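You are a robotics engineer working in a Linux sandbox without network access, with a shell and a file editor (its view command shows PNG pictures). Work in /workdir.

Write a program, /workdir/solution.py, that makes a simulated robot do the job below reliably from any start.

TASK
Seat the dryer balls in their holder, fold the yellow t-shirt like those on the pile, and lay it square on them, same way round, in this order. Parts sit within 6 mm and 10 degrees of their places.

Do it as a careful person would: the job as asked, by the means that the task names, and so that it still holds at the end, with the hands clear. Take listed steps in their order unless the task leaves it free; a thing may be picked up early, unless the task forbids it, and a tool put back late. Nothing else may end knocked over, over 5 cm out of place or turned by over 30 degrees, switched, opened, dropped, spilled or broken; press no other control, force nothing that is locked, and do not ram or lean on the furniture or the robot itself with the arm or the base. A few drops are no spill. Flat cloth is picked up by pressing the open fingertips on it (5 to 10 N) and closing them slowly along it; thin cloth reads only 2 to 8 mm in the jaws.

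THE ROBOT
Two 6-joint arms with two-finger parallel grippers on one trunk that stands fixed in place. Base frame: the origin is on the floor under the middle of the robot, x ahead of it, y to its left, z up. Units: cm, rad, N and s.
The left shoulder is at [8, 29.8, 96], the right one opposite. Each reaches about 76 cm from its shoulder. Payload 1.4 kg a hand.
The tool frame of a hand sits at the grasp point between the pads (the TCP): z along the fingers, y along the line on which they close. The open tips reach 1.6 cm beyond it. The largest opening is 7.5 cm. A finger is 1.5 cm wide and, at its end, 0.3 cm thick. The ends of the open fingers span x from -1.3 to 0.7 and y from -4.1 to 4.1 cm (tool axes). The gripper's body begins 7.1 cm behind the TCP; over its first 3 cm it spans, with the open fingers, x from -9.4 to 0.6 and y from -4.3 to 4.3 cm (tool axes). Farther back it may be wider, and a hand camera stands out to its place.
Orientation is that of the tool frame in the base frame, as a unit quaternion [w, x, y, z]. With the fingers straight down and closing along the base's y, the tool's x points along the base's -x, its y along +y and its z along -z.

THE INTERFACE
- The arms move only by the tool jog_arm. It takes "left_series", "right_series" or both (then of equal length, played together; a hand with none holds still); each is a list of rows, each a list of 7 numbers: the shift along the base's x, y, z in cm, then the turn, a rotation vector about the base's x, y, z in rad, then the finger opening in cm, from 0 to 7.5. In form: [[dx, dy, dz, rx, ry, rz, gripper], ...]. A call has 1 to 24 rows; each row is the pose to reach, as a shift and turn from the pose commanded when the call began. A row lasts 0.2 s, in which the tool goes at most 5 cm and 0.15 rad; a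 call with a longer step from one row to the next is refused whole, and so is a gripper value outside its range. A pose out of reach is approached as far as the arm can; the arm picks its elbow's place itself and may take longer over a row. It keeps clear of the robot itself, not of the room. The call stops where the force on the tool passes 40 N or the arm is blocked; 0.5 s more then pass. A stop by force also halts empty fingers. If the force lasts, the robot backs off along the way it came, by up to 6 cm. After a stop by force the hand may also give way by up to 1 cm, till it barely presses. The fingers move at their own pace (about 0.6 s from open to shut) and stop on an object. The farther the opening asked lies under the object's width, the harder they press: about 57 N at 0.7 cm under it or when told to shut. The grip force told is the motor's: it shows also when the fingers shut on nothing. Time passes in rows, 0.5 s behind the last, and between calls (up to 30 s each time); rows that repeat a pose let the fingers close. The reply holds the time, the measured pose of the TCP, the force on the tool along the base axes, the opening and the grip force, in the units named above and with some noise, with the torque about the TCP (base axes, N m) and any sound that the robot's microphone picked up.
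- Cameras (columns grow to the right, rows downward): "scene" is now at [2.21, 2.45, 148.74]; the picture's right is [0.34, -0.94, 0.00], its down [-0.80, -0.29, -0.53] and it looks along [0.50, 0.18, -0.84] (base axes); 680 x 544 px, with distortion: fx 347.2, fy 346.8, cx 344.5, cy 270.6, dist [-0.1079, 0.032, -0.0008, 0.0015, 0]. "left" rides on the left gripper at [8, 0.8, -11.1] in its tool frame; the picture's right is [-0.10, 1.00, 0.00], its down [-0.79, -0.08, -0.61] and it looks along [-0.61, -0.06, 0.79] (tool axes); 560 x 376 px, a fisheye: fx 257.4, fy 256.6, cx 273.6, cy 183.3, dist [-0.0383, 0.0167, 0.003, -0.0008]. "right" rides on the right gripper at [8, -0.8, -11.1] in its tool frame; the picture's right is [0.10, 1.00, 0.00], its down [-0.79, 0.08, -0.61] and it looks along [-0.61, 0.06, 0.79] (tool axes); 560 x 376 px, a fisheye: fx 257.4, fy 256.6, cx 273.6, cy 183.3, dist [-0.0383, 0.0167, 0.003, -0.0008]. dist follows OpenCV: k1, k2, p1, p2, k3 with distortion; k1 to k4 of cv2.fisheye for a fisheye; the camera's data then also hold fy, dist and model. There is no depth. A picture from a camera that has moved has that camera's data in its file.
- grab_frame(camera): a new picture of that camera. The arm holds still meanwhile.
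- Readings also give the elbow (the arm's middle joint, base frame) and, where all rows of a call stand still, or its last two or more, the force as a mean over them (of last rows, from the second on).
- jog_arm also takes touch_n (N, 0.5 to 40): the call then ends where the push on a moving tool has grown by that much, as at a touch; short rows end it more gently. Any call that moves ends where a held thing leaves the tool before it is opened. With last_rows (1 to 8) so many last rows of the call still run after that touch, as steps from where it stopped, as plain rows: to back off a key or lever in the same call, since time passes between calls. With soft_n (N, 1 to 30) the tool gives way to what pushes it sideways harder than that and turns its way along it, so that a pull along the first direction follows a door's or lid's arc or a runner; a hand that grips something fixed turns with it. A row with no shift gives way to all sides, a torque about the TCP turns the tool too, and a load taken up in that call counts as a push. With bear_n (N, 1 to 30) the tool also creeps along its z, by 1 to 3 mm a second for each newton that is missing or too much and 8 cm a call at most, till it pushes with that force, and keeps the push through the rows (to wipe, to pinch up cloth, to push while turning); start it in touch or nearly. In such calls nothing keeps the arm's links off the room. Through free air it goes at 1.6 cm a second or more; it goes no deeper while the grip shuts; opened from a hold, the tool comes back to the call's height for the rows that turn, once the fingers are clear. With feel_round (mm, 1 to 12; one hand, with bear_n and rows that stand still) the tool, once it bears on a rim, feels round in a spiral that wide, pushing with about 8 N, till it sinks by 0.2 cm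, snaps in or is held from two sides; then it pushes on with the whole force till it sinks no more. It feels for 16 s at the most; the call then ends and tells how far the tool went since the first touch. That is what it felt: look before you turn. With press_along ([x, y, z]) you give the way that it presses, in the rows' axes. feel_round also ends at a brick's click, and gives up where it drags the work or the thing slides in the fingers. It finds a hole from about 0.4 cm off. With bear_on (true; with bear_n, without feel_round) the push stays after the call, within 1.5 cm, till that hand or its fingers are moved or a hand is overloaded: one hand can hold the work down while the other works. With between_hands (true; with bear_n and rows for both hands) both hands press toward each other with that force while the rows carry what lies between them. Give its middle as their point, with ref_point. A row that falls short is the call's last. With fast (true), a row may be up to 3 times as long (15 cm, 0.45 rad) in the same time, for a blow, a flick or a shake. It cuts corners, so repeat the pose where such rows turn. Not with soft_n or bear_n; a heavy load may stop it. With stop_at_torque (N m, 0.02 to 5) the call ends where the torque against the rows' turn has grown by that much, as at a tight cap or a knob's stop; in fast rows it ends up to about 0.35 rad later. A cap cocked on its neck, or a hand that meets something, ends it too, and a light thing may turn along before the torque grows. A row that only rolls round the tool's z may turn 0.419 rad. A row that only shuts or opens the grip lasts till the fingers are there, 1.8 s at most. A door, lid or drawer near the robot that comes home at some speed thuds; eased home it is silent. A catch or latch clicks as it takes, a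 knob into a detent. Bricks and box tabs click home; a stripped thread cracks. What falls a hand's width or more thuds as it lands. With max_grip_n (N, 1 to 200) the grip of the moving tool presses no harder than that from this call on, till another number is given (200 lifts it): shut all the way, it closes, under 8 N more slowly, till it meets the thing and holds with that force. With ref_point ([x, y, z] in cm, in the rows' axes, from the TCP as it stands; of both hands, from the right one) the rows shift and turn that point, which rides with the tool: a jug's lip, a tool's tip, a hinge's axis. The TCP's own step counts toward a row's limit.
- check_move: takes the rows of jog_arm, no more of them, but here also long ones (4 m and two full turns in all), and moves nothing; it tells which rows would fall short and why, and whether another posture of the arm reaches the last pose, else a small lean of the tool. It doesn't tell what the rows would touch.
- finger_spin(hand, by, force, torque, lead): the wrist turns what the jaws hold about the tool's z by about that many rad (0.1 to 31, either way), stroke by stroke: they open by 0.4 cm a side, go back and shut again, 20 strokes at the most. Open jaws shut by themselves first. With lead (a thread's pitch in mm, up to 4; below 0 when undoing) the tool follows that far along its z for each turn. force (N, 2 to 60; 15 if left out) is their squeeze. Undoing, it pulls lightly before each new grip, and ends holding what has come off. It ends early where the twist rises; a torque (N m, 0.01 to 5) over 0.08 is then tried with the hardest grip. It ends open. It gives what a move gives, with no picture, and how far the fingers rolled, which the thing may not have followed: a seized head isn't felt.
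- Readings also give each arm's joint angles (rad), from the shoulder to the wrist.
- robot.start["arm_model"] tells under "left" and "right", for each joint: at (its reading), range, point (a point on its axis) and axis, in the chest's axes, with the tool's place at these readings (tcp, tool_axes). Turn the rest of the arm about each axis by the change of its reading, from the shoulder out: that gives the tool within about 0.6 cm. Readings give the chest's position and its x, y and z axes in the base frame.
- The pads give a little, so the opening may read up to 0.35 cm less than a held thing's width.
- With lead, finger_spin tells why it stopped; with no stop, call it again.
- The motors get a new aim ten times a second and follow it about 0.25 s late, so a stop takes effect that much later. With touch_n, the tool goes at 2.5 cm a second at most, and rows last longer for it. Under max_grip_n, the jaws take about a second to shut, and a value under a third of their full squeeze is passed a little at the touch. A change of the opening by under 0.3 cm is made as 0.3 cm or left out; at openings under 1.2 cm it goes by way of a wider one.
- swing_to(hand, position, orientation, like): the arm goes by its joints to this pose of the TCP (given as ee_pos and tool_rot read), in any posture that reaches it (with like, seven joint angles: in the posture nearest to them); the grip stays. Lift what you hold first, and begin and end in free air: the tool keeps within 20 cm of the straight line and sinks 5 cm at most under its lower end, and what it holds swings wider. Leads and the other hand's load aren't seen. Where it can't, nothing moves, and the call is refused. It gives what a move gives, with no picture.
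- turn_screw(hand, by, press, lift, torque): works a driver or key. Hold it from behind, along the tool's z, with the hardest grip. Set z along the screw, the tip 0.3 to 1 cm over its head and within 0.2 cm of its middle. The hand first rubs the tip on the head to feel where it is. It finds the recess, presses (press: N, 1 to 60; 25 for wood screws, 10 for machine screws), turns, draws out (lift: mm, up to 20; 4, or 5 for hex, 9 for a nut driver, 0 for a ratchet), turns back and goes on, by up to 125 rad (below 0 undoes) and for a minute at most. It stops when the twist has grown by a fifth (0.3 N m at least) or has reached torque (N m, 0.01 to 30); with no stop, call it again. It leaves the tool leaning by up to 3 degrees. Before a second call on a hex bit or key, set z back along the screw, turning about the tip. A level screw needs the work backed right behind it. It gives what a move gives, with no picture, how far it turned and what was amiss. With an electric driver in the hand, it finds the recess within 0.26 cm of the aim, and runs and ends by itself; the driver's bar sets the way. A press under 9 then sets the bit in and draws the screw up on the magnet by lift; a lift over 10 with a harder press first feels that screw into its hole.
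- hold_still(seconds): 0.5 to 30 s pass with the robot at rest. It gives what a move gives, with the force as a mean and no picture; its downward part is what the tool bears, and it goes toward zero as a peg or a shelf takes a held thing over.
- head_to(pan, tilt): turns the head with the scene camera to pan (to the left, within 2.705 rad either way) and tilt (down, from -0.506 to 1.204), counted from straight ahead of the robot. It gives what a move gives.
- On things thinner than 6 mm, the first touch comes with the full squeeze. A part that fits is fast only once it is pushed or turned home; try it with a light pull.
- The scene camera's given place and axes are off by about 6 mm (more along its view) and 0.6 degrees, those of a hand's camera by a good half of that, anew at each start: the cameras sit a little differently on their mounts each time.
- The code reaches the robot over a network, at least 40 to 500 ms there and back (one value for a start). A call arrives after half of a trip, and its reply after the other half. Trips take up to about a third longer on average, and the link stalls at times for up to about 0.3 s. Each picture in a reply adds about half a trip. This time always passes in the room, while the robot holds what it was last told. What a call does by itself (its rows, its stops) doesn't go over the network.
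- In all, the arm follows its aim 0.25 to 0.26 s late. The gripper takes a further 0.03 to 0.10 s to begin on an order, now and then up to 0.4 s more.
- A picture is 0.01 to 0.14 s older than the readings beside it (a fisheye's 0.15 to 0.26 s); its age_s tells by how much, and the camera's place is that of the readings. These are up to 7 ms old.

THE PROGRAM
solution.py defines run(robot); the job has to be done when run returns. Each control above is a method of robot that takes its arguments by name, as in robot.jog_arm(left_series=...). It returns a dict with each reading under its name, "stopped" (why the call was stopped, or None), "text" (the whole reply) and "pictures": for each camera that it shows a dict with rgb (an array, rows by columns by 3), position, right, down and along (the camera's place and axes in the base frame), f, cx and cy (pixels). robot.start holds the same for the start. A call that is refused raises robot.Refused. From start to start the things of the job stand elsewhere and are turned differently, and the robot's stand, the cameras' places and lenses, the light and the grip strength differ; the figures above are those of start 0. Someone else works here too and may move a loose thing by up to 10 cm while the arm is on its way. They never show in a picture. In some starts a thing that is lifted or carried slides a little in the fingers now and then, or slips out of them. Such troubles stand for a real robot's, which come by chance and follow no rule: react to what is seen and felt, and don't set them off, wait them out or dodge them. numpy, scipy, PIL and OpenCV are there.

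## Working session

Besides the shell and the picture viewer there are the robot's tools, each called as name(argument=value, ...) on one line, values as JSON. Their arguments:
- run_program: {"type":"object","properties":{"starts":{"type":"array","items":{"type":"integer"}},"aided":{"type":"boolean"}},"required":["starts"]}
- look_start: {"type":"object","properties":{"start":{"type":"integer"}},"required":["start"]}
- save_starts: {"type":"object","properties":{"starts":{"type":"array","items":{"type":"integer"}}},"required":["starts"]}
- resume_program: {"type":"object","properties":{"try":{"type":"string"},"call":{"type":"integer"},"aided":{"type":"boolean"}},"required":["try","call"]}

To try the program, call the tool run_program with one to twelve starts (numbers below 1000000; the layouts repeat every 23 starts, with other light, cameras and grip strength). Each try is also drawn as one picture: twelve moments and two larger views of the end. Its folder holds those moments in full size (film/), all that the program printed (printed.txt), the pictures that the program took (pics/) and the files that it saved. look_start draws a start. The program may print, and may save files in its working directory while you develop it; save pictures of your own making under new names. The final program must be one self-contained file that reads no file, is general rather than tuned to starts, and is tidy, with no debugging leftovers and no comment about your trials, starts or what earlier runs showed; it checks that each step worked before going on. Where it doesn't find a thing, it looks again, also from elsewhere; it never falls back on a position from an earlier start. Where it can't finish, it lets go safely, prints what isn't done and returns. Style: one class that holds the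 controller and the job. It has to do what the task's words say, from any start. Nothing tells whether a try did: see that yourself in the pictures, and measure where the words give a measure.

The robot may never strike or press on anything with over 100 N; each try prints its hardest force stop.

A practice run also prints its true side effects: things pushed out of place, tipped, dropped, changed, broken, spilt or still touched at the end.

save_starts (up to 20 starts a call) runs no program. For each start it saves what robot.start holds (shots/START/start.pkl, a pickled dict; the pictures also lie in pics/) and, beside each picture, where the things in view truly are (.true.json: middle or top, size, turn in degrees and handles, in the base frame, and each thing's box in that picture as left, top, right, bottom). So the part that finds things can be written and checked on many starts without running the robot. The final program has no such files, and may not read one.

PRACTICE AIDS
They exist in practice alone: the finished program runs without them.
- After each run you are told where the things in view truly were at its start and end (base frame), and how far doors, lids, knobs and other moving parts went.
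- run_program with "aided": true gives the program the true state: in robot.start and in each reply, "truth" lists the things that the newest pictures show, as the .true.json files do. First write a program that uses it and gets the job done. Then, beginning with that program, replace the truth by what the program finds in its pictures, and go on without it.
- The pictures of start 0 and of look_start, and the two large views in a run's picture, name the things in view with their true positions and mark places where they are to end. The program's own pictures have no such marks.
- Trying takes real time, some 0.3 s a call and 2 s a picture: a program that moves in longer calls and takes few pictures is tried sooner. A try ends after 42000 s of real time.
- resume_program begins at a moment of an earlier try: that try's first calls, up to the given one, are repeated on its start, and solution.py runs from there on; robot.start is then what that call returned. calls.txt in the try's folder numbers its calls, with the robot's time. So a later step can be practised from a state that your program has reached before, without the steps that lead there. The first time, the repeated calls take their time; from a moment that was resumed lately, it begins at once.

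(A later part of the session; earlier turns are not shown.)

```bash
cd /workdir; ls; wc -l src/*.py solution.py; cat src/a_head.py src/b_move.py
```

```text
build.py
dev
pics
runs
shots
solution.py
src
src_v1
src_v2
start0
   231 src/a_head.py
   259 src/b_move.py
   350 src/c_see.py
   430 src/d_job.py
  1271 solution.py
  2541 total
"""Seat the dryer balls, fold the yellow t-shirt and lay it on the pile.

Lengths are in cm and angles in degrees. Things are located with the scene camera; just before a
hand takes or sets down something, its own camera tells how far its readings are off at that place.
A hand's position is that of the middle of its fingertips.
"""
import itertools
from types import SimpleNamespace
import os, time, builtins  #DBG

import cv2
import numpy as np
from scipy import ndimage
from scipy.spatial.transform import Rotation as Rot

HANDS = ('left', 'right')
SIDE = {'left': 1, 'right': -1}
UP = np.array([0., 0., 1.])
TIP = np.array([-0.3, 0., 1.6])  # middle of the fingertips, tool axes
DOWN = Rot.from_matrix(np.diag([-1., 1., -1.]))
# Outer corners of the gripper's body and of its camera, from the fingertips.
BULK = np.array([[10, 0, -11.5], [-9.1, 4.3, -8.7], [-9.1, -4.3, -8.7], [0.9, 4.3, -8.7], [0.9, -4.3, -8.7]])
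# Spheres round a hand that must keep off the trunk's upper corner and the upper arm.
HAND_SPHERES = np.array([[-2.8, 0, -3], [8.5, 0, -13.4], [-4.4, 0, -8.1]])
HAND_RADII, TRUNK_CORNER, UPPER_ARM = (7.9, 4.2, 9.5), (14.3, 41, 84.3), (10.3, 30)
JOINT_RANGES = np.array([[-2.58, 3.01], [-1.53, 2.05], [0.035, 3.05],
                         [-1.535, 1.535], [0.035, 3.10], [-2.059, 2.059]])
HEAD_TILT = 0.95
# How far below a touch to aim for a press of some 6 N, by the distance from the shoulder.
PRESS_DEPTH = ((32, 46, 58, 63), (0.9, 1.3, 2.1, 2.6))

TABLE, TABLE_DEPTH = 74.0, 52.0
BALL_RADIUS, BALL_Z, SEATED_Z = 2.42, TABLE + 2.35, TABLE + 2.9
HOLDER_HALF, HOLDER_TOP = (10.0, 3.6), TABLE + 2.1
CUPS, CUP_RADIUS = np.array([[-6.4, 0], [0, 0], [6.4, 0]]), 2.55
BALL_GRIP, BALL_TO_TIP = 4.0, np.array([0, 0, 0.9])
PILE_TOP = TABLE + 4.1
# Half the outline of a folded shirt, from the collar round to the fold.
FOLDED_OUTLINE = [(8.9, 0), (9.3, 4.4), (8.3, 6), (7.2, 8), (5.8, 8.7), (2, 8.6), (-3, 8.2),
                  (-7.8, 8.2), (-8.8, 6.8), (-9.4, 3), (-9.6, 0)]
SHIRT_WIDTH, SHIRT_LENGTH, SHIRT_AREA = 28.0, 37.5, 1095.0
FOLD_LINE = np.array([8.1, 8.3])  # from the shirt's middle to a side's fold, at the hem and at the sleeve
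OVERLAP = 2.0  # of the collar beyond the hem in a folded shirt
np.set_printoptions(precision=1, suppress=True, linewidth=170)  #DBG
_log = open('log.txt', 'a') if '_start' in os.getcwd() else None  #DBG
def note(*a): builtins.print(*[round(float(x), 2) if isinstance(x, (float, np.floating)) else x for x in a], file=_log, flush=True)  #DBG


def vec(*values):
    return np.array(values, float)


def at(point, z):
    return vec(point[0], point[1], z)


def level(points, z):
    """Points of the plane, raised to the height z."""
    return np.concatenate([points, np.broadcast_to(z, points.shape[:-1])[..., None]], -1)


def norm(v):
    return np.linalg.norm(v, axis=-1)


def unit(v):
    return v / np.maximum(norm(v), 1e-9)[..., None]


def perp(u):
    return vec(-u[1], u[0])


def heading(u):
    return np.degrees(np.arctan2(u[1], u[0]))


def toward(angle):
    return vec(np.cos(np.radians(angle)), np.sin(np.radians(angle)))


def wrap(angle):
    return (angle + 180) % 360 - 180


def grid(half, step):
    """Offsets that fill a square, one a row."""
    line = np.arange(-half, half + step / 2, step)
    return np.stack(np.meshgrid(line, line), -1).reshape(-1, 2)


def placed(points, centre, yaw):
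    """Points given along and across a thing, in the base frame."""
    u = toward(yaw)
    return centre + np.asarray(points, float) @ np.array([u, perp(u)])


def about_z(angle):
    return Rot.from_euler('z', angle, degrees=True)


def leaning(tilt, direction):
    """The turn that swings a hanging tool's tips out in the given direction."""
    return Rot.from_rotvec(at(-perp(toward(direction)), 0) * np.radians(tilt))


def orient(yaw, tilt=0.0):
    """Fingers down, closing across the direction yaw and tilted out along it."""
    return leaning(tilt, yaw) * about_z(yaw) * DOWN


def tilt_of(rot):
    return np.degrees(np.arccos(np.clip(-rot.apply(UP)[2], -1, 1)))


def shoulder(hand):
    return vec(6, 30 * SIDE[hand], 96)


def azimuth(hand, point):
    return heading(point[:2] - shoulder(hand)[:2])


def distance(hand, points):
    return norm(points[..., :2] - shoulder(hand)[:2])


def posture(hand, tip, rot):
    """The arm's margin to its limits (below zero: out of reach) and points along its body."""
    upper, fore = 26.4, 25.224
    axes, side, origin = rot.as_matrix(), SIDE[hand], shoulder(hand)
    wrist = tip - axes @ (TIP + vec(4.4, 0, 16.63)) - origin
    out = unit(at(wrist, 0))
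    across, z = at(perp(out), 0), axes[:, 2]
    pitch = np.arctan2(-z[2], z @ out)
    pitch += 2 * np.pi * (pitch < -2.0)
    radius, height = wrist @ out - 2 - 7.4 * np.cos(pitch), wrist[2] + 7.4 * np.sin(pitch)
    span = np.hypot(radius, height)
    if span > upper + fore - 0.05:
        return -1, None
    bend = np.arccos(np.clip((span ** 2 - upper ** 2 - fore ** 2) / (2 * upper * fore), -1, 1))
    lift = np.arctan2(radius, height) - np.arctan2(fore * np.sin(bend), upper + fore * np.cos(bend))
    zero = np.cross(across, UP * np.sin(pitch) - out * np.cos(pitch))
    joints = vec(-side * np.arctan2(out[1], out[0]), lift, bend + 0.2402,
                 pitch - lift - bend - 0.2402 + np.pi / 2,
                 np.pi / 2 + side * np.arcsin(np.clip(z @ across, -1, 1)),
                 -side * np.arctan2(np.cross(zero, -axes[:, 0]) @ z, -zero @ axes[:, 0]))
    margin = min(np.min(joints - JOINT_RANGES[:, 0]), np.min(JOINT_RANGES[:, 1] - joints),
                 (upper + fore - span) / 25)
    elbow = origin + out * (2 + upper * np.sin(lift)) + UP * upper * np.cos(lift)
    forearm = origin + out * (2 + radius) + UP * height - elbow
    body = [elbow + forearm * k for k in (0.25, 0.5, 0.75, 1)] + [origin + wrist]
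    body += [tip + axes @ k for k in ([-4, 0, -12], [5, 0, -13], [-4, 0, -17])]
    return margin, np.array(body)


def trunk_gap(tip, rot):
    """How far a hand stays from the robot's trunk and upper arms."""
    centres = abs(tip + rot.apply(HAND_SPHERES))
    gaps = np.minimum(norm(np.maximum(centres - TRUNK_CORNER, 0)), norm(centres[:, :2] - UPPER_ARM))
    return np.min(gaps - HAND_RADII)


def within_reach(hand, tip, rot):
    """The orientation, tilted away from the shoulder as little as reach needs; else None."""
    best, found = 0.03, None
    for tilt in range(0, 110, 3):
        tilted = leaning(tilt, azimuth(hand, tip)) * rot
        margin = posture(hand, tip, tilted)[0]
        if margin > 0.1:
            return tilted
        if margin > best + 0.004:
            best, found = margin, tilted
    return found


def project(picture, points):
    """Pixel positions of points in the base frame."""
    rays = np.asarray(points, float) - picture['position']
    x, y, z = (rays @ picture[axis] for axis in ('right', 'down', 'along'))
    k = picture['dist']
    if picture['model'] == 'fisheye':
        radius = np.maximum(np.hypot(x, y), 1e-9)
        angle = np.arctan2(radius, z)
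        scale = angle * np.polyval([k[3], k[2], k[1], k[0], 1], angle ** 2) / radius
        u, v = x * scale, y * scale
    else:
        x, y = x / np.maximum(z, 1e-3), y / np.maximum(z, 1e-3)
        r2 = x * x + y * y
        scale = np.polyval([k[4], k[1], k[0], 1], r2)
        u = x * scale + 2 * k[2] * x * y + k[3] * (r2 + 2 * x * x)
        v = y * scale + k[2] * (r2 + 2 * y * y) + 2 * k[3] * x * y
    return np.stack([u * picture['f'] + picture['cx'], v * picture['fy'] + picture['cy']], -1)


def sample(picture, layer, points):
    """What a layer of the picture holds where the points appear; NaN outside the picture."""
    pixels = project(picture, points)
    flat = pixels.reshape(-1, 2).astype(np.float32)
    padded = np.resize(flat, (len(flat) // 1000 + 1, 1000, 2))
    values = cv2.remap(picture[layer], padded, None, cv2.INTER_LINEAR, borderValue=(np.nan,) * 4)
    depth = picture[layer].shape[2:]
    return values.reshape(-1, *depth)[:len(flat)].reshape(*pixels.shape[:-1], *depth)


def develop(picture, hidden=None):
    """Adds colour layers, taken relative to the table's grey so that the light drops out."""
    log = np.log(cv2.GaussianBlur(picture['rgb'].astype(np.float32), (0, 0), 0.6) + 6)
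    colour = np.dstack([log[..., 0] - log[..., 1], log[..., 1] - log[..., 2], log[..., 1]])
    grey = (abs(colour[..., 0] - 0.05) < 0.2) & (abs(colour[..., 1] - 0.1) < 0.25)
    if grey.any():
        grey &= colour[..., 2] >= np.percentile(colour[..., 2][grey], 60)
        colour -= np.median(colour[grey], 0)
    red, yellow, _ = np.moveaxis(colour, -1, 0)
    layers = {
        'colour': colour,
        'yellow': (yellow > 0.4) & (red < 0.65 * yellow) & (red > -0.1),
        'wood': np.clip((red - 0.06) / 0.16, 0, 1) * (yellow < 1.5 * red) * (yellow > 0.35 * red),
        'red': np.clip((red - 0.15) / 0.4, 0, 1) * (yellow < 0.4 * red)}
    for name, layer in layers.items():
        layers[name] = layer.astype(np.float32)
        if hidden is not None:
            layers[name][hidden] = np.nan
    return {**picture, **layers}


def from_above(picture, layer, low, high, z, step):
    """A layer redrawn as seen from above on the level z, and the place of each of its cells."""
    xy = np.stack(np.meshgrid(np.arange(low[0], high[0], step), np.arange(low[1], high[1], step),
                              indexing='ij'), -1)
    return sample(picture, layer, level(xy, z)), xy

class LaundryJob:
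    """The robot's controller and the job it does."""

    def __init__(self, robot):
        self.robot, self.now = robot, robot.start
        self.aim = {hand: (self.tip(hand), self.rot(hand), min(self.opening(hand), 7.5)) for hand in HANDS}
        self.sag = {hand: np.zeros(3) for hand in HANDS}  # reading less command
        self.shift = {}  # for each hand: reading less place in the scene picture
        self.wide = set()  # hands that rest far out to the side
        self.obstacles = np.empty((0, 3))
        self.scene = self.edge = self.holder = self.pile = self.shirt = self.lane = self.hem = self.front = None
        self.t0 = time.time()  #DBG

    # ------------------------------------------------------------------ moving

    def rot(self, hand):
        return Rot.from_quat(np.roll(self.now[hand + '_tool_rot'], -1))

    def tip(self, hand):
        return self.now[hand + '_ee_pos'] + self.rot(hand).apply(TIP)

    def opening(self, hand):
        return self.now[hand + '_opening']

    def shift_of(self, hand):
        """The hand's known offset from the scene picture, or else the other hand's."""
        return self.shift.get(hand, next(iter(self.shift.values()), np.zeros(2)))

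    def learn_shift(self, hand, seen):
        self.shift[hand] = 0.4 * self.shift.get(hand, seen) + 0.6 * seen

    def series(self, poses):
        """The rows of jog_arm for each hand's poses."""
        rows = {hand + '_series': [] for hand in poses}
        for hand, path in poses.items():
            origin, turn = self.aim[hand][0] - self.aim[hand][1].apply(TIP), np.zeros(3)
            for tip, rot, grip in path:
                short = (rot * self.aim[hand][1].inv()).as_rotvec()
                turn = min(short, short - 2 * np.pi * unit(short), key=lambda way: norm(way - turn))
                rows[hand + '_series'].append(np.r_[tip - rot.apply(TIP) - origin, turn, grip].tolist())
        return rows

    def steps(self, paths, speed):
        """The way points, cut into steps that fit a row and keep the hands in time."""
        poses = {hand: [self.aim[hand]] for hand in paths}
        for stage in zip(*paths.values()):
            legs, count = {}, 1
            for hand, (tip, rot, grip, *pace) in zip(paths, stage):
                start = poses[hand][-1]
                way = np.zeros(3) if tip is None else tip - self.sag[hand] - start[0]
                turn = np.zeros(3) if rot is None else (rot * start[1].inv()).as_rotvec()
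                legs[hand] = start, way, turn, start[2] if grip is None else grip
                count = max(count, int(np.ceil(max(norm(way) / min(speed, *pace, 4.7), norm(turn) / 0.14))))
            for hand, (start, way, turn, grip) in legs.items():
                poses[hand] += [(start[0] + way * k, Rot.from_rotvec(turn * k) * start[1], grip)
                                for k in np.arange(1, count + 1) / count]
        return {hand: path[1:] for hand, path in poses.items()}

    def move(self, paths, speed=4.7, free=True):
        """Takes the hands through their way points (tip, rot, opening[, speed]); None keeps a value.

        free tells that the hands end in the air. Returns False if they ran into something.
        """
        poses = self.steps(paths, speed)
        while any(poses.values()):
            part = {hand: path[:24] for hand, path in poses.items()}
            self.now = self.robot.jog_arm(**self.series(part))
            done, stopped = len(part[next(iter(part))]), self.now['stopped']
            if stopped:
                done = 1 + np.argmin(sum(norm([pose[0] for pose in path] - self.tip(hand))
                                         for hand, path in part.items()))
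            self.aim.update({hand: path[done - 1] for hand, path in part.items()})
            poses = {hand: path[done:] for hand, path in poses.items()}
            if stopped or any('reach' in key for key in self.now):
                note('  STOPPED', self.now['t'], stopped, [(k, v) for k, v in self.now.items() if 'reach' in k], [self.tip(h) for h in paths])  #DBG
                for hand in paths:
                    self.aim[hand] = (self.tip(hand) - self.sag[hand], self.rot(hand), self.aim[hand][2])
                if stopped and 'left the' not in stopped:
                    return False
                poses = self.steps({hand: [(tip + self.sag[hand], rot, grip) for tip, rot, grip in path]
                                    for hand, path in poses.items()}, 4.7)
        for hand in paths if free else ():
            tip, rot, grip = self.aim[hand]
            self.sag[hand] = self.tip(hand) - tip
            if (self.rot(hand) * rot.inv()).magnitude() > 0.1:
                note('  ROT OFF', hand, (self.rot(hand) * rot.inv()).magnitude())  #DBG
                self.aim[hand] = (tip, self.rot(hand), grip)
        return True

    @staticmethod
    def pose(hand, tip, rot, opening=None, *speed):
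        """A way point that is tilted further where reach needs it, and clear of the trunk."""
        tilted = within_reach(hand, tip, rot) if posture(hand, tip, rot)[0] < 0.03 else None
        rot = rot if tilted is None else tilted
        return (tip + vec(max(0, 1.3 - trunk_gap(tip, rot)), 0, 0), rot, opening, *speed)

    def travel(self, hand, tip, rot, opening=None, start=None):
        """Way points round the shoulder to a pose in the air, which keep the wrist off its stop."""
        first, last = (vec(azimuth(hand, point), distance(hand, point), point[2],
                           *(about_z(-azimuth(hand, point)) * turned * DOWN.inv()).as_rotvec())
                       for point, turned, *_ in (start or self.aim[hand], (tip, rot)))
        points = []
        for angle, radius, z, *turn in first + np.outer([1 / 3, 2 / 3], last - first):
            between = at(shoulder(hand)[:2] + max(radius, 24) * toward(angle), max(z, min(max(first[2], last[2]), 90)))
            points.append(self.pose(hand, between, about_z(angle) * Rot.from_rotvec(turn) * DOWN))
        return points + [self.pose(hand, tip, rot, opening)]

    def park(self, *hands):
        """Lifts the hands and takes them out of the scene camera's way."""
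        paths = {}
        for hand in hands:
            rest = vec(12, 48 * SIDE[hand], 100) if hand in self.wide else vec(19, 42 * SIDE[hand], 100)
            if norm(self.tip(hand) - rest) > 3:
                lifted = self.pose(hand, at(self.tip(hand), max(self.tip(hand)[2], 86)), self.aim[hand][1])
                paths[hand] = [lifted] + self.travel(hand, rest, orient(azimuth(hand, rest), 9), start=lifted)
        if paths:
            self.move(paths)

    def headroom(self, tip, rot):
        """How far the gripper's body and camera stay above the table and what stands on it."""
        corners = tip + rot.apply(BULK)
        near = norm(corners[:, None, :2] - self.obstacles[:, :2]) < 3
        return np.min(corners[:, 2] - np.max(near * self.obstacles[:, 2], axis=1, initial=TABLE))

    def clear_pose(self, hand, tip, rot, *speed):
        """A way point that is in reach, raised where the gripper's bulk needs it."""
        rise = max(0, 1.2 - self.headroom(*self.pose(hand, tip, rot)[:2]))
        return self.pose(hand, tip + rise * UP, rot, None, *speed)

    def stances(self, hand, tips, yaw, turns, span):
        """Ways to hold a hand along the tips, each as cost, orientations and points on the arm.

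        tips[1] is where it takes hold; turns tells how the held thing has turned at each tip.
        """
        found = []
        for swing, tilt in itertools.product(range(-span, span + 1, 15), (0, 10, 20, 28, 36, 43)):
            first = orient(yaw + swing, tilt)
            if posture(hand, tips[1], first)[0] < 0.04 or trunk_gap(tips[1], first) < 1:
                continue
            rots = [first if k == 1 else within_reach(hand, tip, turn * first)
                    for k, (tip, turn) in enumerate(zip(tips, turns))]
            if all(rot is not None for rot in rots):
                margins, bodies = zip(*(posture(hand, *pose) for pose in zip(tips, rots)))
                low = np.maximum(0, 1.2 - vec(*map(self.headroom, tips, rots)))
                cost = abs(swing) + 1.2 * tilt + 300 * max(0, 0.1 - min(margins)) + 40 * low[1] + 12 * low.max()
                found.append((cost, rots, np.array(bodies)))
        return found

    def choose_stance(self, tips, yaws, turns, span):
        """The best orientations along each hand's tips that are in reach and keep the arms apart."""
        ranked = []
        for choice in itertools.product(*(self.stances(h, tips[h], yaws[h], turns, span) for h in tips)):
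            gap = norm(choice[0][2][:, :, None] - choice[1][2][:, None]).min() if len(choice) == 2 else 99
            ranked.append((sum(stance[0] for stance in choice) + 15 * max(0, 17 - gap), gap, choice))
        narrowest = 0
        for cost, gap, choice in sorted(ranked, key=lambda entry: entry[0]):
            if gap < narrowest:
                continue
            rots = {hand: stance[1] for hand, stance in zip(tips, choice)}
            ways = {h: self.travel(h, tips[h][0], rots[h][0])
                    + [self.pose(h, *pose) for pose in zip(tips[h][1:], rots[h][1:])] for h in tips}
            rows = self.series({h: [(*pose[:2], 4) for pose in way] for h, way in ways.items()})
            verdict = self.robot.check_move(**rows)['text']
            if 'short' not in verdict:
                note('  stance', [(round(heading(-r[1].apply([1, 0, 0]))), round(tilt_of(r[1])), round(tilt_of(r[-2]))) for r in rots.values()], 'gap', gap, 'cost', cost)  #DBG
                return rots
            note('   refused, gap', gap, 'cost', cost, verdict[:300])  #DBG
            narrowest = gap + 0.7 if len(choice) == 2 else 0
        note('  NO STANCE', [t[1] for t in tips.values()])  #DBG
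        return None

    # ------------------------------------------------------------------ handling cloth

    def touch_down(self, targets):
        """Lowers the hands to their targets, and further, until each lags behind: it touches."""
        targets = dict(targets)
        self.move({hand: [(target + 1.4 * UP, None, None, 1.5), (target, None, None, 0.7)]
                   for hand, target in targets.items()}, free=False)
        for _ in range(4):
            hovering = [hand for hand in targets if self.tip(hand)[2] - targets[hand][2] < 0.5]
            if not hovering:
                break
            targets.update({hand: targets[hand] - 0.8 * UP for hand in hovering})
            self.move({hand: [(targets[hand], None, None, 0.7)] for hand in hovering}, free=False)
        return targets

    def pinch(self, spots, tips, rots, width):
        """Presses the open fingertips on the cloth at the spots and closes them along it.

        Returns by how much each hand had to be moved from its planned tip to get there.
        """
        tilts = {hand: tilt_of(rots[hand][1]) for hand in spots}
        self.move({hand: self.travel(hand, tips[hand][0], rots[hand][0], width)
                   + [(tips[hand][1] + (3 + 0.03 * tilts[hand]) * UP, rots[hand][1], width, 3.5)]
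                   for hand in spots})
        targets = self.touch_down({hand: tips[hand][1] + (0.03 * tilts[hand] - 0.6) * UP for hand in spots})
        paths, offsets = {}, {}
        for hand, spot in spots.items():
            seen = self.seen_shift(hand)
            if seen is not None and tilts[hand] < 15:
                self.learn_shift(hand, seen)
            lowest_corner = 0.6 * min(1, tilts[hand] / 20) * unit(rots[hand][1].apply(UP)[:2])
            goal = lowest_corner + (tips[hand][1][:2] if seen is None else spot[:2] + seen)
            offsets[hand] = at(goal - tips[hand][1][:2], 0)
            skid = 0.015 * tilts[hand] * toward(azimuth(hand, goal))
            touch = at(targets[hand][:2] + goal - skid - self.tip(hand)[:2], self.tip(hand)[2])
            note('  touch', hand, self.tip(hand), 'target', targets[hand], 'goal', goal, self.now[hand + '_contact_force'])  #DBG
            pressed = touch - np.interp(distance(hand, goal), *PRESS_DEPTH) * UP
            paths[hand] = [(at(targets[hand], touch[2] + 1.2), None, None), (touch + 1.2 * UP, None, None, 1),
                           (touch + 0.4 * UP, None, None), (pressed + 0.3 * UP, None, None, 0.8)]
            closing = [gap for gap in width - 0.8 * np.arange(1, 4) if gap > 1.2] + [0, 0, 0]
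            paths[hand] += [(pressed - 0.2 * (k % 2) * UP, None, gap) for k, gap in enumerate(closing)]
        self.move(paths, free=False)
        for hand in spots: note('  closed', hand, self.now['t'], self.tip(hand), self.now[hand + '_contact_force'], self.opening(hand))  #DBG
        return offsets

    def holds_cloth(self, hands):
        return min(map(self.opening, hands)) > 0.08

    def grasp(self, routes, yaws, turns=None, width=3.5, span=30):
        """Pinches the cloth at the start of each hand's route.

        Returns each hand's poses along the rest of its route, or None if the cloth was not caught.
        """
        tips = {hand: np.array([route[0] + 8 * UP, *route, route[-1] + 7 * UP]) + at(self.shift_of(hand), 0)
                for hand, route in routes.items()}
        turns = turns or [Rot.identity()] * len(routes[next(iter(routes))])
        rots = self.choose_stance(tips, yaws, [turns[0], *turns, turns[-1]], span)
        if rots is None:
            return None
        offsets = self.pinch({hand: route[0] for hand, route in routes.items()}, tips, rots, width)
        if not self.holds_cloth(routes):
            self.release(routes)
            return None
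        return {hand: list(zip(tips[hand][2:-1] + offsets[hand], rots[hand][2:-1])) for hand in routes}

    def draw(self, poses, first, last, speed, offset=(0, 0)):
        """Takes the cloth through a slice of the poses, moved by the offset; tells if it is still held."""
        paths = {hand: [self.clear_pose(hand, tip + at(offset, 0), rot) for tip, rot in path[first:last]]
                 for hand, path in poses.items()}
        for path in paths.values() if last is None else ():
            path[-1] += (0.7 * speed,)
        held = self.move(paths, speed, free=False) and self.holds_cloth(poses)
        note('  drawn', held, self.now['t'], [(self.tip(h), self.opening(h), self.now[h + '_contact_force']) for h in poses])  #DBG
        return held

    def release(self, hands, away=(0, 0)):
        """Lets go of the cloth and parks the hands, which leave by a way ahead and outward."""
        paths = {}
        for hand in hands:
            tip, rot = self.aim[hand][0] + self.sag[hand], self.aim[hand][1]
            tip[2] = max(tip[2], self.tip(hand)[2] - 0.2)
            aside = vec(away[0], SIDE[hand] * away[1], 0)
            paths[hand] = [(tip + 0.2 * k * UP, None, 3.5) for k in (1, 2, 3)]
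            paths[hand] += [self.clear_pose(hand, tip + rise * UP + aside, rot, pace)
                            for rise, pace in ((2, 2), (7, 3.5))]
        self.move(paths)
        self.park(*hands)
```

```bash
cd /workdir; cat src/c_see.py
```

```text
    # ------------------------------------------------------------------ seeing

    def look(self):
        """A new picture from the scene camera."""
        reply = self.robot.grab_frame(camera='scene')
        self.scene = develop(reply['pictures']['scene'])
        self.things = reply.get('truth') or []  #DBG
        if time.time() - self.t0 > 5200: raise RuntimeError('time')  #DBG

    def look_from(self, hand):
        """A new picture from a hand's camera, with the gripper and the lens's rim blanked out."""
        picture = self.robot.grab_frame(camera=hand)['pictures'][hand]
        rot, half = self.rot(hand), self.opening(hand) / 2
        tcp = self.tip(hand) - rot.apply(TIP)
        hidden = cv2.dilate((picture['rgb'].max(2) < 8).astype(np.uint8), np.ones((9, 9)))
        hidden[250:] = 1
        for side in (1, -1):
            finger = [(x, side * (half + y), 2.0) for x in (-1, 0.6) for y in (-0.45, 0.7)]
            finger += [(x, side * (half + y), -5) for x in (-3, 0.8) for y in (-0.4, 3.4)]
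            corners = project(picture, tcp + rot.apply(finger)).astype(np.int32)
            cv2.fillConvexPoly(hidden, cv2.convexHull(corners), 1)
        return develop(picture, hidden > 0)

    def search(self, finder, what):
        """What finder makes of the scene; where it finds nothing, the head turns and looks again."""
        found = finder()
        for pan in (0.0, -0.45, 0.45):
            if found is not None:
                break
            self.park(*HANDS)
            self.now = self.robot.head_to(pan=pan, tilt=HEAD_TILT)
            self.look()
            found = finder()
            self.now = self.robot.head_to(pan=0.0, tilt=HEAD_TILT)
        if found is None:
            raise RuntimeError(f'I cannot find {what}')
        return found

    def search_beside(self, hand, finder, what):
        """Searches for a thing that the hand may hide. It moves aside only then: a wall may be near."""
        found = finder()
        if hand not in self.wide and (found is None or SIDE[hand] * found.centre[1] > 38):
            self.wide.add(hand)
            self.park(hand)
            self.look()
            found = None
        return found or self.search(finder, what)

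    def find_table(self):
        """The x of the table's front edge."""
        colour, xy = from_above(self.scene, 'colour', (12, -25), (55, 25), TABLE, 0.2)
        light = np.median(np.nan_to_num(colour[..., 2], nan=-2), axis=1)
        rise = (light[6:] - light[:-6]) * (light[6:] > -0.3)
        return xy[rise.argmax() + 3, 0, 0] if rise.max() > 0.3 else None

    def patches(self, layer, z, gap):
        """The patches of one colour on the table, each as its points, the largest first."""
        values, xy = from_above(self.scene, layer, (self.edge - 1, -95),
                                (self.edge + TABLE_DEPTH, 85), z, 0.25)
        mask = ndimage.binary_opening(values > 0.5)
        labels, count = ndimage.label(ndimage.binary_dilation(mask, iterations=gap))
        return sorted((xy[mask & (labels == k + 1)] for k in range(count)), key=len, reverse=True)

    @staticmethod
    def fit_pose(score, centre, yaw, span, turn):
        """The centre and yaw near the given ones that score best, found from coarse to fine."""
        for half, step, swing in ((span, 0.4, turn), (0.4, 0.1, turn / 5)):
            centres = centre + grid(half, step)
            yaws = yaw + np.linspace(-swing, swing, 9)
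            scores = np.array([score(centres, y) for y in yaws])
            i, j = np.unravel_index(scores.argmax(), scores.shape)
            centre, yaw = centres[j], yaws[i]
        return SimpleNamespace(centre=centre, yaw=yaw, score=scores.max())

    @staticmethod
    def contrast(picture, layer, centres, yaw, points, normals, z, width=0.3):
        """For each centre, how much more of the layer lies inside each edge point than outside."""
        sides = []
        for offset in (-width, width):
            xy = centres[:, None] + placed(points + offset * normals, 0, yaw)
            sides.append(sample(picture, layer, level(xy, z)))
        return sides[0] - sides[1]

    def fit_holder(self, picture, centre, yaw, span, turn):
        """The holder's pose, by its outline and the rims of its empty cups."""
        long, wide = HOLDER_HALF
        edge = [((a, s * wide), (0, s)) for s in (1, -1) for a in np.linspace(-9.3, 9.3, 14)]
        edge += [((s * long, b), (s, 0)) for s in (1, -1) for b in np.linspace(-3, 3, 8)]
        points, normals = np.array(edge, float).transpose(1, 0, 2)
        sight = picture['position'][:2] - placed(points, centre, yaw)
        z = np.where((placed(normals, 0, yaw) * sight).sum(1) > 0, TABLE, HOLDER_TOP)
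        spokes = np.array([toward(a) for a in range(0, 360, 24)] * 3)
        rims = spokes * CUP_RADIUS + np.repeat(CUPS, 15, axis=0)

        def score(centres, angle):
            outline = self.contrast(picture, 'wood', centres, angle, points, normals, z)
            cups = self.contrast(picture, 'colour', centres, angle, rims, spokes, HOLDER_TOP)
            shade = np.clip(-cups[..., 2], -0.1, 0.4) * (abs(cups[..., 0]) < 0.12)
            return (np.nansum(outline, 1) + np.nansum(shade, 1)) / len(points)

        return self.fit_pose(score, centre, yaw, span, turn)

    def find_holder(self):
        fits = []
        for points in self.patches('wood', HOLDER_TOP, 5):
            if 40 < len(points) / 16 < 260:
                axis = np.linalg.eigh(np.cov(points.T))[1][:, 1]
                fits.append(self.fit_holder(self.scene, points.mean(0), heading(axis), 3.2, 10))
        best = max(fits, key=lambda fit: fit.score, default=None)
        if best is None or best.score < 0.3:
            return None
        best.cups = placed(CUPS, best.centre, best.yaw)
        wood = sample(self.scene, 'wood', level(best.cups[:, None] + grid(1, 0.5), SEATED_Z))
        best.empty = [k for k in range(len(CUPS)) if wood[k].mean() > 0.5]
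        return best

    def holder_in_view(self, picture):
        """The holder as the left hand's camera sees it, or None if it is not where it stood."""
        centre = self.holder.centre + self.shift_of('left')
        best = max((self.fit_holder(picture, start, self.holder.yaw, 3.2, 8)
                    for start in placed(CUPS, centre, self.holder.yaw)),
                   key=lambda fit: fit.score - 0.03 * norm(fit.centre - centre))
        note('  holder seen', best.centre - centre, best.yaw - self.holder.yaw, best.score)  #DBG
        return best if best.score > 0.2 and norm(best.centre - centre) < 3.2 else None

    def find_pile(self):
        """The pose of the pile's top shirt; its yaw points to the collar."""
        patches = self.patches('red', PILE_TOP - 1.1, 3)
        if not patches or len(patches[0]) / 16 < 200:
            return None
        corners = np.array(FOLDED_OUTLINE + [(a, -b) for a, b in FOLDED_OUTLINE[-2::-1]], float)
        points, normals = [], []
        for a, b in zip(corners, corners[1:]):
            count = int(np.ceil(norm(b - a)))
            points += [a + (b - a) * (k + 0.5) / count for k in range(count)]
            normals += [-perp(unit(b - a))] * count
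        points, normals = np.array(points), np.array(normals)
        spokes = np.array([toward(a) for a in range(120, 241, 15)])

        def score(centres, angle):
            outline = self.contrast(self.scene, 'red', centres, angle, points, normals, PILE_TOP - 1.1, 0.4)
            neck = self.contrast(self.scene, 'colour', centres, angle, vec(8, 0) + 4.2 * spokes, spokes,
                                 PILE_TOP - 1.1, 0.7)
            shade = np.clip(-neck[..., 0] - neck[..., 2], -0.12, 0.12)
            return np.nansum(outline, 1) / len(points) + 1.5 * np.nansum(shade, 1) / len(spokes)

        best = max((self.fit_pose(score, patches[0].mean(0), yaw, 1.6, 15) for yaw in range(0, 360, 30)),
                   key=lambda fit: fit.score)
        best.yaw = wrap(best.yaw)
        return best if best.score > 0.5 else None

    @staticmethod
    def roundness(picture, centres, band=0.14, full=0.3):
        """For each centre, how well a grey ball there explains the picture (0 to 1)."""
        sight = unit(centres - picture['position'])
        first = unit(np.cross(sight, [0, 1, 0]))
        angles = np.linspace(0, 2 * np.pi, 20, endpoint=False)[:, None]
        ring = first[:, None] * np.cos(angles) + np.cross(sight, first)[:, None] * np.sin(angles)
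        core, inner, outer = (sample(picture, 'colour', centres[:, None] + ring * k * BALL_RADIUS)
                              for k in (0.55, 1 - band, 1 + band))
        step = np.minimum(norm(outer - inner) / full, 1) - 0.3 * np.minimum(norm(inner - core) / 0.6, 1)
        grey = (norm(inner[..., :2]) < 0.17) & (core[..., 2] > -1.6) & (inner[..., 2] < 0)
        return np.where(np.isnan(step), 0.25, step * grey).mean(1)

    def find_loose_balls(self):
        """The middles of the balls that lie on the table, at most one for each empty cup."""
        colour, xy = from_above(self.scene, 'colour', (self.edge, -85),
                                (self.edge + TABLE_DEPTH, 85), BALL_Z, 0.4)
        shade = colour[..., 2]
        spots = xy[(norm(colour[..., :2]) < 0.15) & (shade < -0.15) & (shade > -1.2)]
        spots = spots[norm(spots[:, None] - self.holder.cups).min(1) > 3]
        scores = self.roundness(self.scene, level(spots, BALL_Z))
        balls = []
        self.ball_scores = []  #DBG
        while len(balls) < len(self.holder.empty) and scores.max(initial=0) > (0.76 if balls else 0.55):
            near = level(spots[scores.argmax()] + grid(0.4, 0.1), BALL_Z)
            fine = self.roundness(self.scene, near)
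            weight = np.maximum(fine - fine.max() + 0.05, 0)
            balls.append(weight @ near / weight.sum())
            self.ball_scores.append(round(float(scores.max()), 2))  #DBG
            scores[norm(spots - balls[-1][:2]) < 4] = 0
        self.ball_rest = scores.max(initial=0)  #DBG
        return balls or None

    def ball_in_view(self, picture, place):
        """The middle of a ball near the place, by its direction and apparent size; or None."""
        spots = place + level(grid(3.6, 0.3), 0)
        scores = self.roundness(picture, spots)
        if scores.max() < 0.5:
            note('  no ball', scores.max())  #DBG
            return None
        rays = spots[scores.argmax()] + level(grid(0.6, 0.1), 0) - picture['position']
        centres = (picture['position'] + rays * np.linspace(0.9, 1.1, 17)[:, None, None]).reshape(-1, 3)
        best = centres[self.roundness(picture, centres, 0.04, 0.6).argmax()]
        note('  ball seen', spots[scores.argmax()] - place, scores.max(), 'fine', best - place)  #DBG
        return best

    def find_shirt(self, z=TABLE + 0.4):
        """The yellow shirt as it appears on the level z: points, outline, area and depth map."""
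        step, low = 0.2, vec(self.edge - 8, -90)
        values, xy = from_above(self.scene, 'yellow', low, (self.edge + TABLE_DEPTH + 4, 60), z, step)
        mask = cv2.morphologyEx((values > 0.5).astype(np.uint8), cv2.MORPH_OPEN, np.ones((3, 3)))
        contours = cv2.findContours(mask, cv2.RETR_EXTERNAL, cv2.CHAIN_APPROX_NONE)[0]
        contour = max(contours, key=cv2.contourArea, default=None)
        if contour is None or cv2.contourArea(contour) * step ** 2 < 100:
            return None
        mask = cv2.drawContours(mask * 0, [contour], -1, 1, -1) > 0
        depth = (ndimage.distance_transform_edt(mask) - ndimage.distance_transform_edt(~mask)) * step
        return SimpleNamespace(points=xy[mask], outline=low + contour[:, 0, ::-1] * step, z=z, low=low,
                               step=step, xy=xy, depth=depth, area=mask.sum() * step ** 2)

    def look_at_shirt(self, z=TABLE + 0.4):
        self.look()
        self.shirt = self.search(lambda: self.find_shirt(z), 'the yellow t-shirt')
        note('LOOK', self.now['t'], round(time.time() - self.t0), 'area', round(self.shirt.area), [(t['centre'], t['own_corners'], t['neck']) for t in self.things if 'yellow' in t['name']])  #DBG

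    def depth_in_shirt(self, points):
        """How far inside the shirt's outline the points lie (below zero: outside)."""
        cells = np.moveaxis((points - self.shirt.low) / self.shirt.step, -1, 0)
        return ndimage.map_coordinates(self.shirt.depth, cells, order=1, mode='nearest')

    def seen_shift(self, hand):
        """How far from its place in the scene picture a touching hand's camera sees the shirt's edge."""
        picture, tip, guess = self.look_from(hand), self.tip(hand), self.shift_of(hand)
        yellow, xy = from_above(picture, 'yellow', tip[:2] - 6.5, tip[:2] + 6.5, tip[2], 0.1)
        lit = sample(picture, 'colour', level(xy, tip[2]))[..., 2] > -1.3
        cloth = ndimage.binary_opening(yellow > 0.5)
        bare = ndimage.binary_opening((yellow < 0.5) & lit, iterations=2)
        edge = xy[cloth & ndimage.binary_dilation(bare, iterations=2) & (norm(xy - tip[:2]) < 6.5)]
        if len(edge) < 40:
            note('  shift', hand, 'no edge')  #DBG
            return None
        offsets = grid(3, 0.1)
        misfit = abs(self.depth_in_shirt(edge[::len(edge) // 60 + 1] - guess - offsets[:, None]) - 0.2)
        cost = np.minimum(misfit, 0.8).mean(1) + 0.025 * (offsets ** 2).sum(1)
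        note('  shift', hand, guess, '+', offsets[cost.argmin()], 'n', len(edge), 'cost', cost.min())  #DBG
        return guess + offsets[cost.argmin()] if cost.min() < 0.45 else None

    def shirt_edge(self, frame):
        """Points round the shirt's outline in the frame, and the outward normal at each."""
        outline = ndimage.gaussian_filter1d(self.in_frame(frame, self.shirt.outline), 3, axis=0, mode='wrap')
        along = unit(np.roll(outline, -3, 0) - np.roll(outline, 3, 0))
        normals = along[:, ::-1] * (1, -1)
        return outline[::5], normals[::5] * np.sign((normals * outline).sum())

    def inside(self, point, depth):
        """The nearest point that lies that deep inside the shirt's outline."""
        deep = self.shirt.xy[self.shirt.depth > min(depth, self.shirt.depth.max() / 2)]
        return deep[norm(deep - point).argmin()]

    @staticmethod
    def outermost(points, direction, band=0.4):
        """The middle of those points that reach farthest in the direction."""
        extent = points @ unit(direction)
        return points[extent > extent.max() - band].mean(0)

    def heap_ends(self):
        """The heap's two protruding ends: a pointed one (sleeve) and a blunt one (collar)."""
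        centre = self.shirt.points.mean(0)
        rays = self.shirt.outline - centre
        angles = np.round(heading(rays.T)).astype(int) % 360
        radius = np.zeros(360)
        np.maximum.at(radius, angles, norm(rays))
        radius = ndimage.maximum_filter1d(radius, 3, mode='wrap')
        pointed, blunt = (ndimage.gaussian_filter1d(radius, s, mode='wrap') for s in (3, 7))
        blunt -= 0.5 * ndimage.gaussian_filter1d(radius, 25, mode='wrap')
        collar, gap = max(itertools.product(range(360), range(110, 150)),
                          key=lambda c: blunt[c[0]] + pointed[c[0] - c[1]])
        return [centre + toward(a) * radius[a] for a in (collar - gap, collar)]

    def axis_frame(self):
        """Axes of a shirt that lies straight: a runs from the middle of the hem to that of the collar."""
        frame = SimpleNamespace(origin=self.shirt.points.mean(0), yaw=180.0)
        for _ in range(2):
            outline = self.in_frame(frame, self.shirt.outline)
            sides = [(outline[side * outline[:, 1] > 2], side) for side in (1, -1)]
            hem = np.mean([self.outermost(half, vec(-1, 0.7 * side), 0.3) for half, side in sides], 0)
            neck = np.mean([self.outermost(half, vec(1, 0.2 * side), 0.3) for half, side in sides], 0)
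            frame.origin, frame.yaw = placed(hem, frame.origin, frame.yaw), frame.yaw + heading(neck - hem)
        a, b = self.in_frame(frame, self.shirt.points).T
        frame.origin = placed((self.hem_line(a, b), 0), frame.origin, frame.yaw)
        frame.length = a.max() - 0.2 - self.hem_line(a, b)
        note('  axis', frame.origin, frame.yaw, 'L', frame.length, [(a, round(float(self.side_edge(frame, 'left', a - 1, a + 1)), 1), round(float(self.side_edge(frame, 'right', a - 1, a + 1)), 1)) for a in (2, 8, 14, 20, 26, 31)])  #DBG
        return frame

    @staticmethod
    def hem_line(a, b):
        """Where the middle of the hem lies among points of the shirt."""
        middle = a[abs(b) < 4]
        return np.percentile(middle, 0.5) - 0.15 if len(middle) else 0.0

    def shirt_frame(self, yaw=180.0):
        """Axes of the shirt: a runs from the middle of the hem to the collar, b across it."""
        points, best = self.shirt.points, None
        for angle in yaw + np.arange(-30, 31.0):
            a, b = points @ toward(angle), points @ perp(toward(angle))
            hem = np.percentile(a, 0.5) - 0.15
            body = b[a < hem + 16]
            low, high = np.percentile(body, [0.7, 99.3]) + vec(-0.15, 0.15)
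            fill = len(body) * self.shirt.step ** 2 / (16 * (high - low))
            if best is None or fill > best.fill:
                best = SimpleNamespace(origin=placed((hem, (low + high) / 2), 0, angle), yaw=angle,
                                       width=high - low, length=a.max() - 0.2 - hem, fill=fill)
        note('  frame', best.origin, best.yaw, 'W', best.width, 'L', best.length, 'fill', best.fill)  #DBG
        return best

    @staticmethod
    def in_frame(frame, points):
        return placed(points - frame.origin, 0, -frame.yaw)

    def yellow_in(self, frame):
        """Looks, and returns a and b of all that is yellow, though an arm may cut the shirt in parts."""
        self.look()
        yellow, xy = from_above(self.scene, 'yellow', frame.origin - (45, 32), frame.origin + (10, 32),
                                TABLE + 0.6, 0.2)
        return self.in_frame(frame, xy[ndimage.binary_opening(yellow > 0.5)]).T

    def fold_line(self, frame, hand):
        """How far the edge on the hand's side is from the middle near the hem and, drawn on, at the sleeve."""
        a, b = self.yellow_in(frame)
        stations = self.hem_line(a, b) + np.arange(1.5, 25)
        reach = np.array([(-SIDE[hand] * b[abs(a - s) < 0.5]).max(initial=0) for s in stations])
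        beside = placed(np.c_[stations, -SIDE[hand] * (reach + 1)], frame.origin, frame.yaw)
        clear = (sample(self.scene, 'colour', level(beside, TABLE))[:, 2] > -0.55) & (reach > 4.5)
        clear[5:] &= np.diff(reach[4:]) > -1.2
        count = np.argmin(np.r_[clear, False]) - 1
        note('  line', hand, count, 'hem', stations[0] - 1.5, reach[::2])  #DBG
        if count < 10:
            return None
        slope = np.clip(np.polyfit(stations[count - 8:count], reach[count - 8:count], 1)[0], -0.3, 0)
        return vec(reach[:8].mean(), reach[count - 4:count].mean() + slope * (27 - count))

    def fit_on_pile(self, shape):
        """Looks, and returns the pose of a folded shirt with that outline on the pile."""
        def score(centres, yaw):
            return np.nanmean(self.contrast(self.scene, 'yellow', centres, yaw, *shape, PILE_TOP + 1.2, 0.7), 1)

        self.look()
        return self.fit_pose(score, self.pile.centre, self.pile.yaw, 6, 24)

    def packet_frame(self, yaw):
        """The smallest rectangle round the folded shirt, its yaw near the given one."""
        outline = self.shirt.outline
        yaw = min(yaw + np.arange(-35, 36.0), key=lambda y: np.ptp(placed(outline, 0, -y), axis=0).prod())
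        local = placed(outline, 0, -yaw)
        length, width = np.ptp(local, axis=0)
        centre = placed((local.min(0) + local.max(0)) / 2, 0, yaw)
        note('  packet', centre, yaw, 'L', length, 'W', width, 'fill', self.shirt.area / length / width)  #DBG
        return SimpleNamespace(origin=centre, yaw=yaw, length=length, width=width)
```

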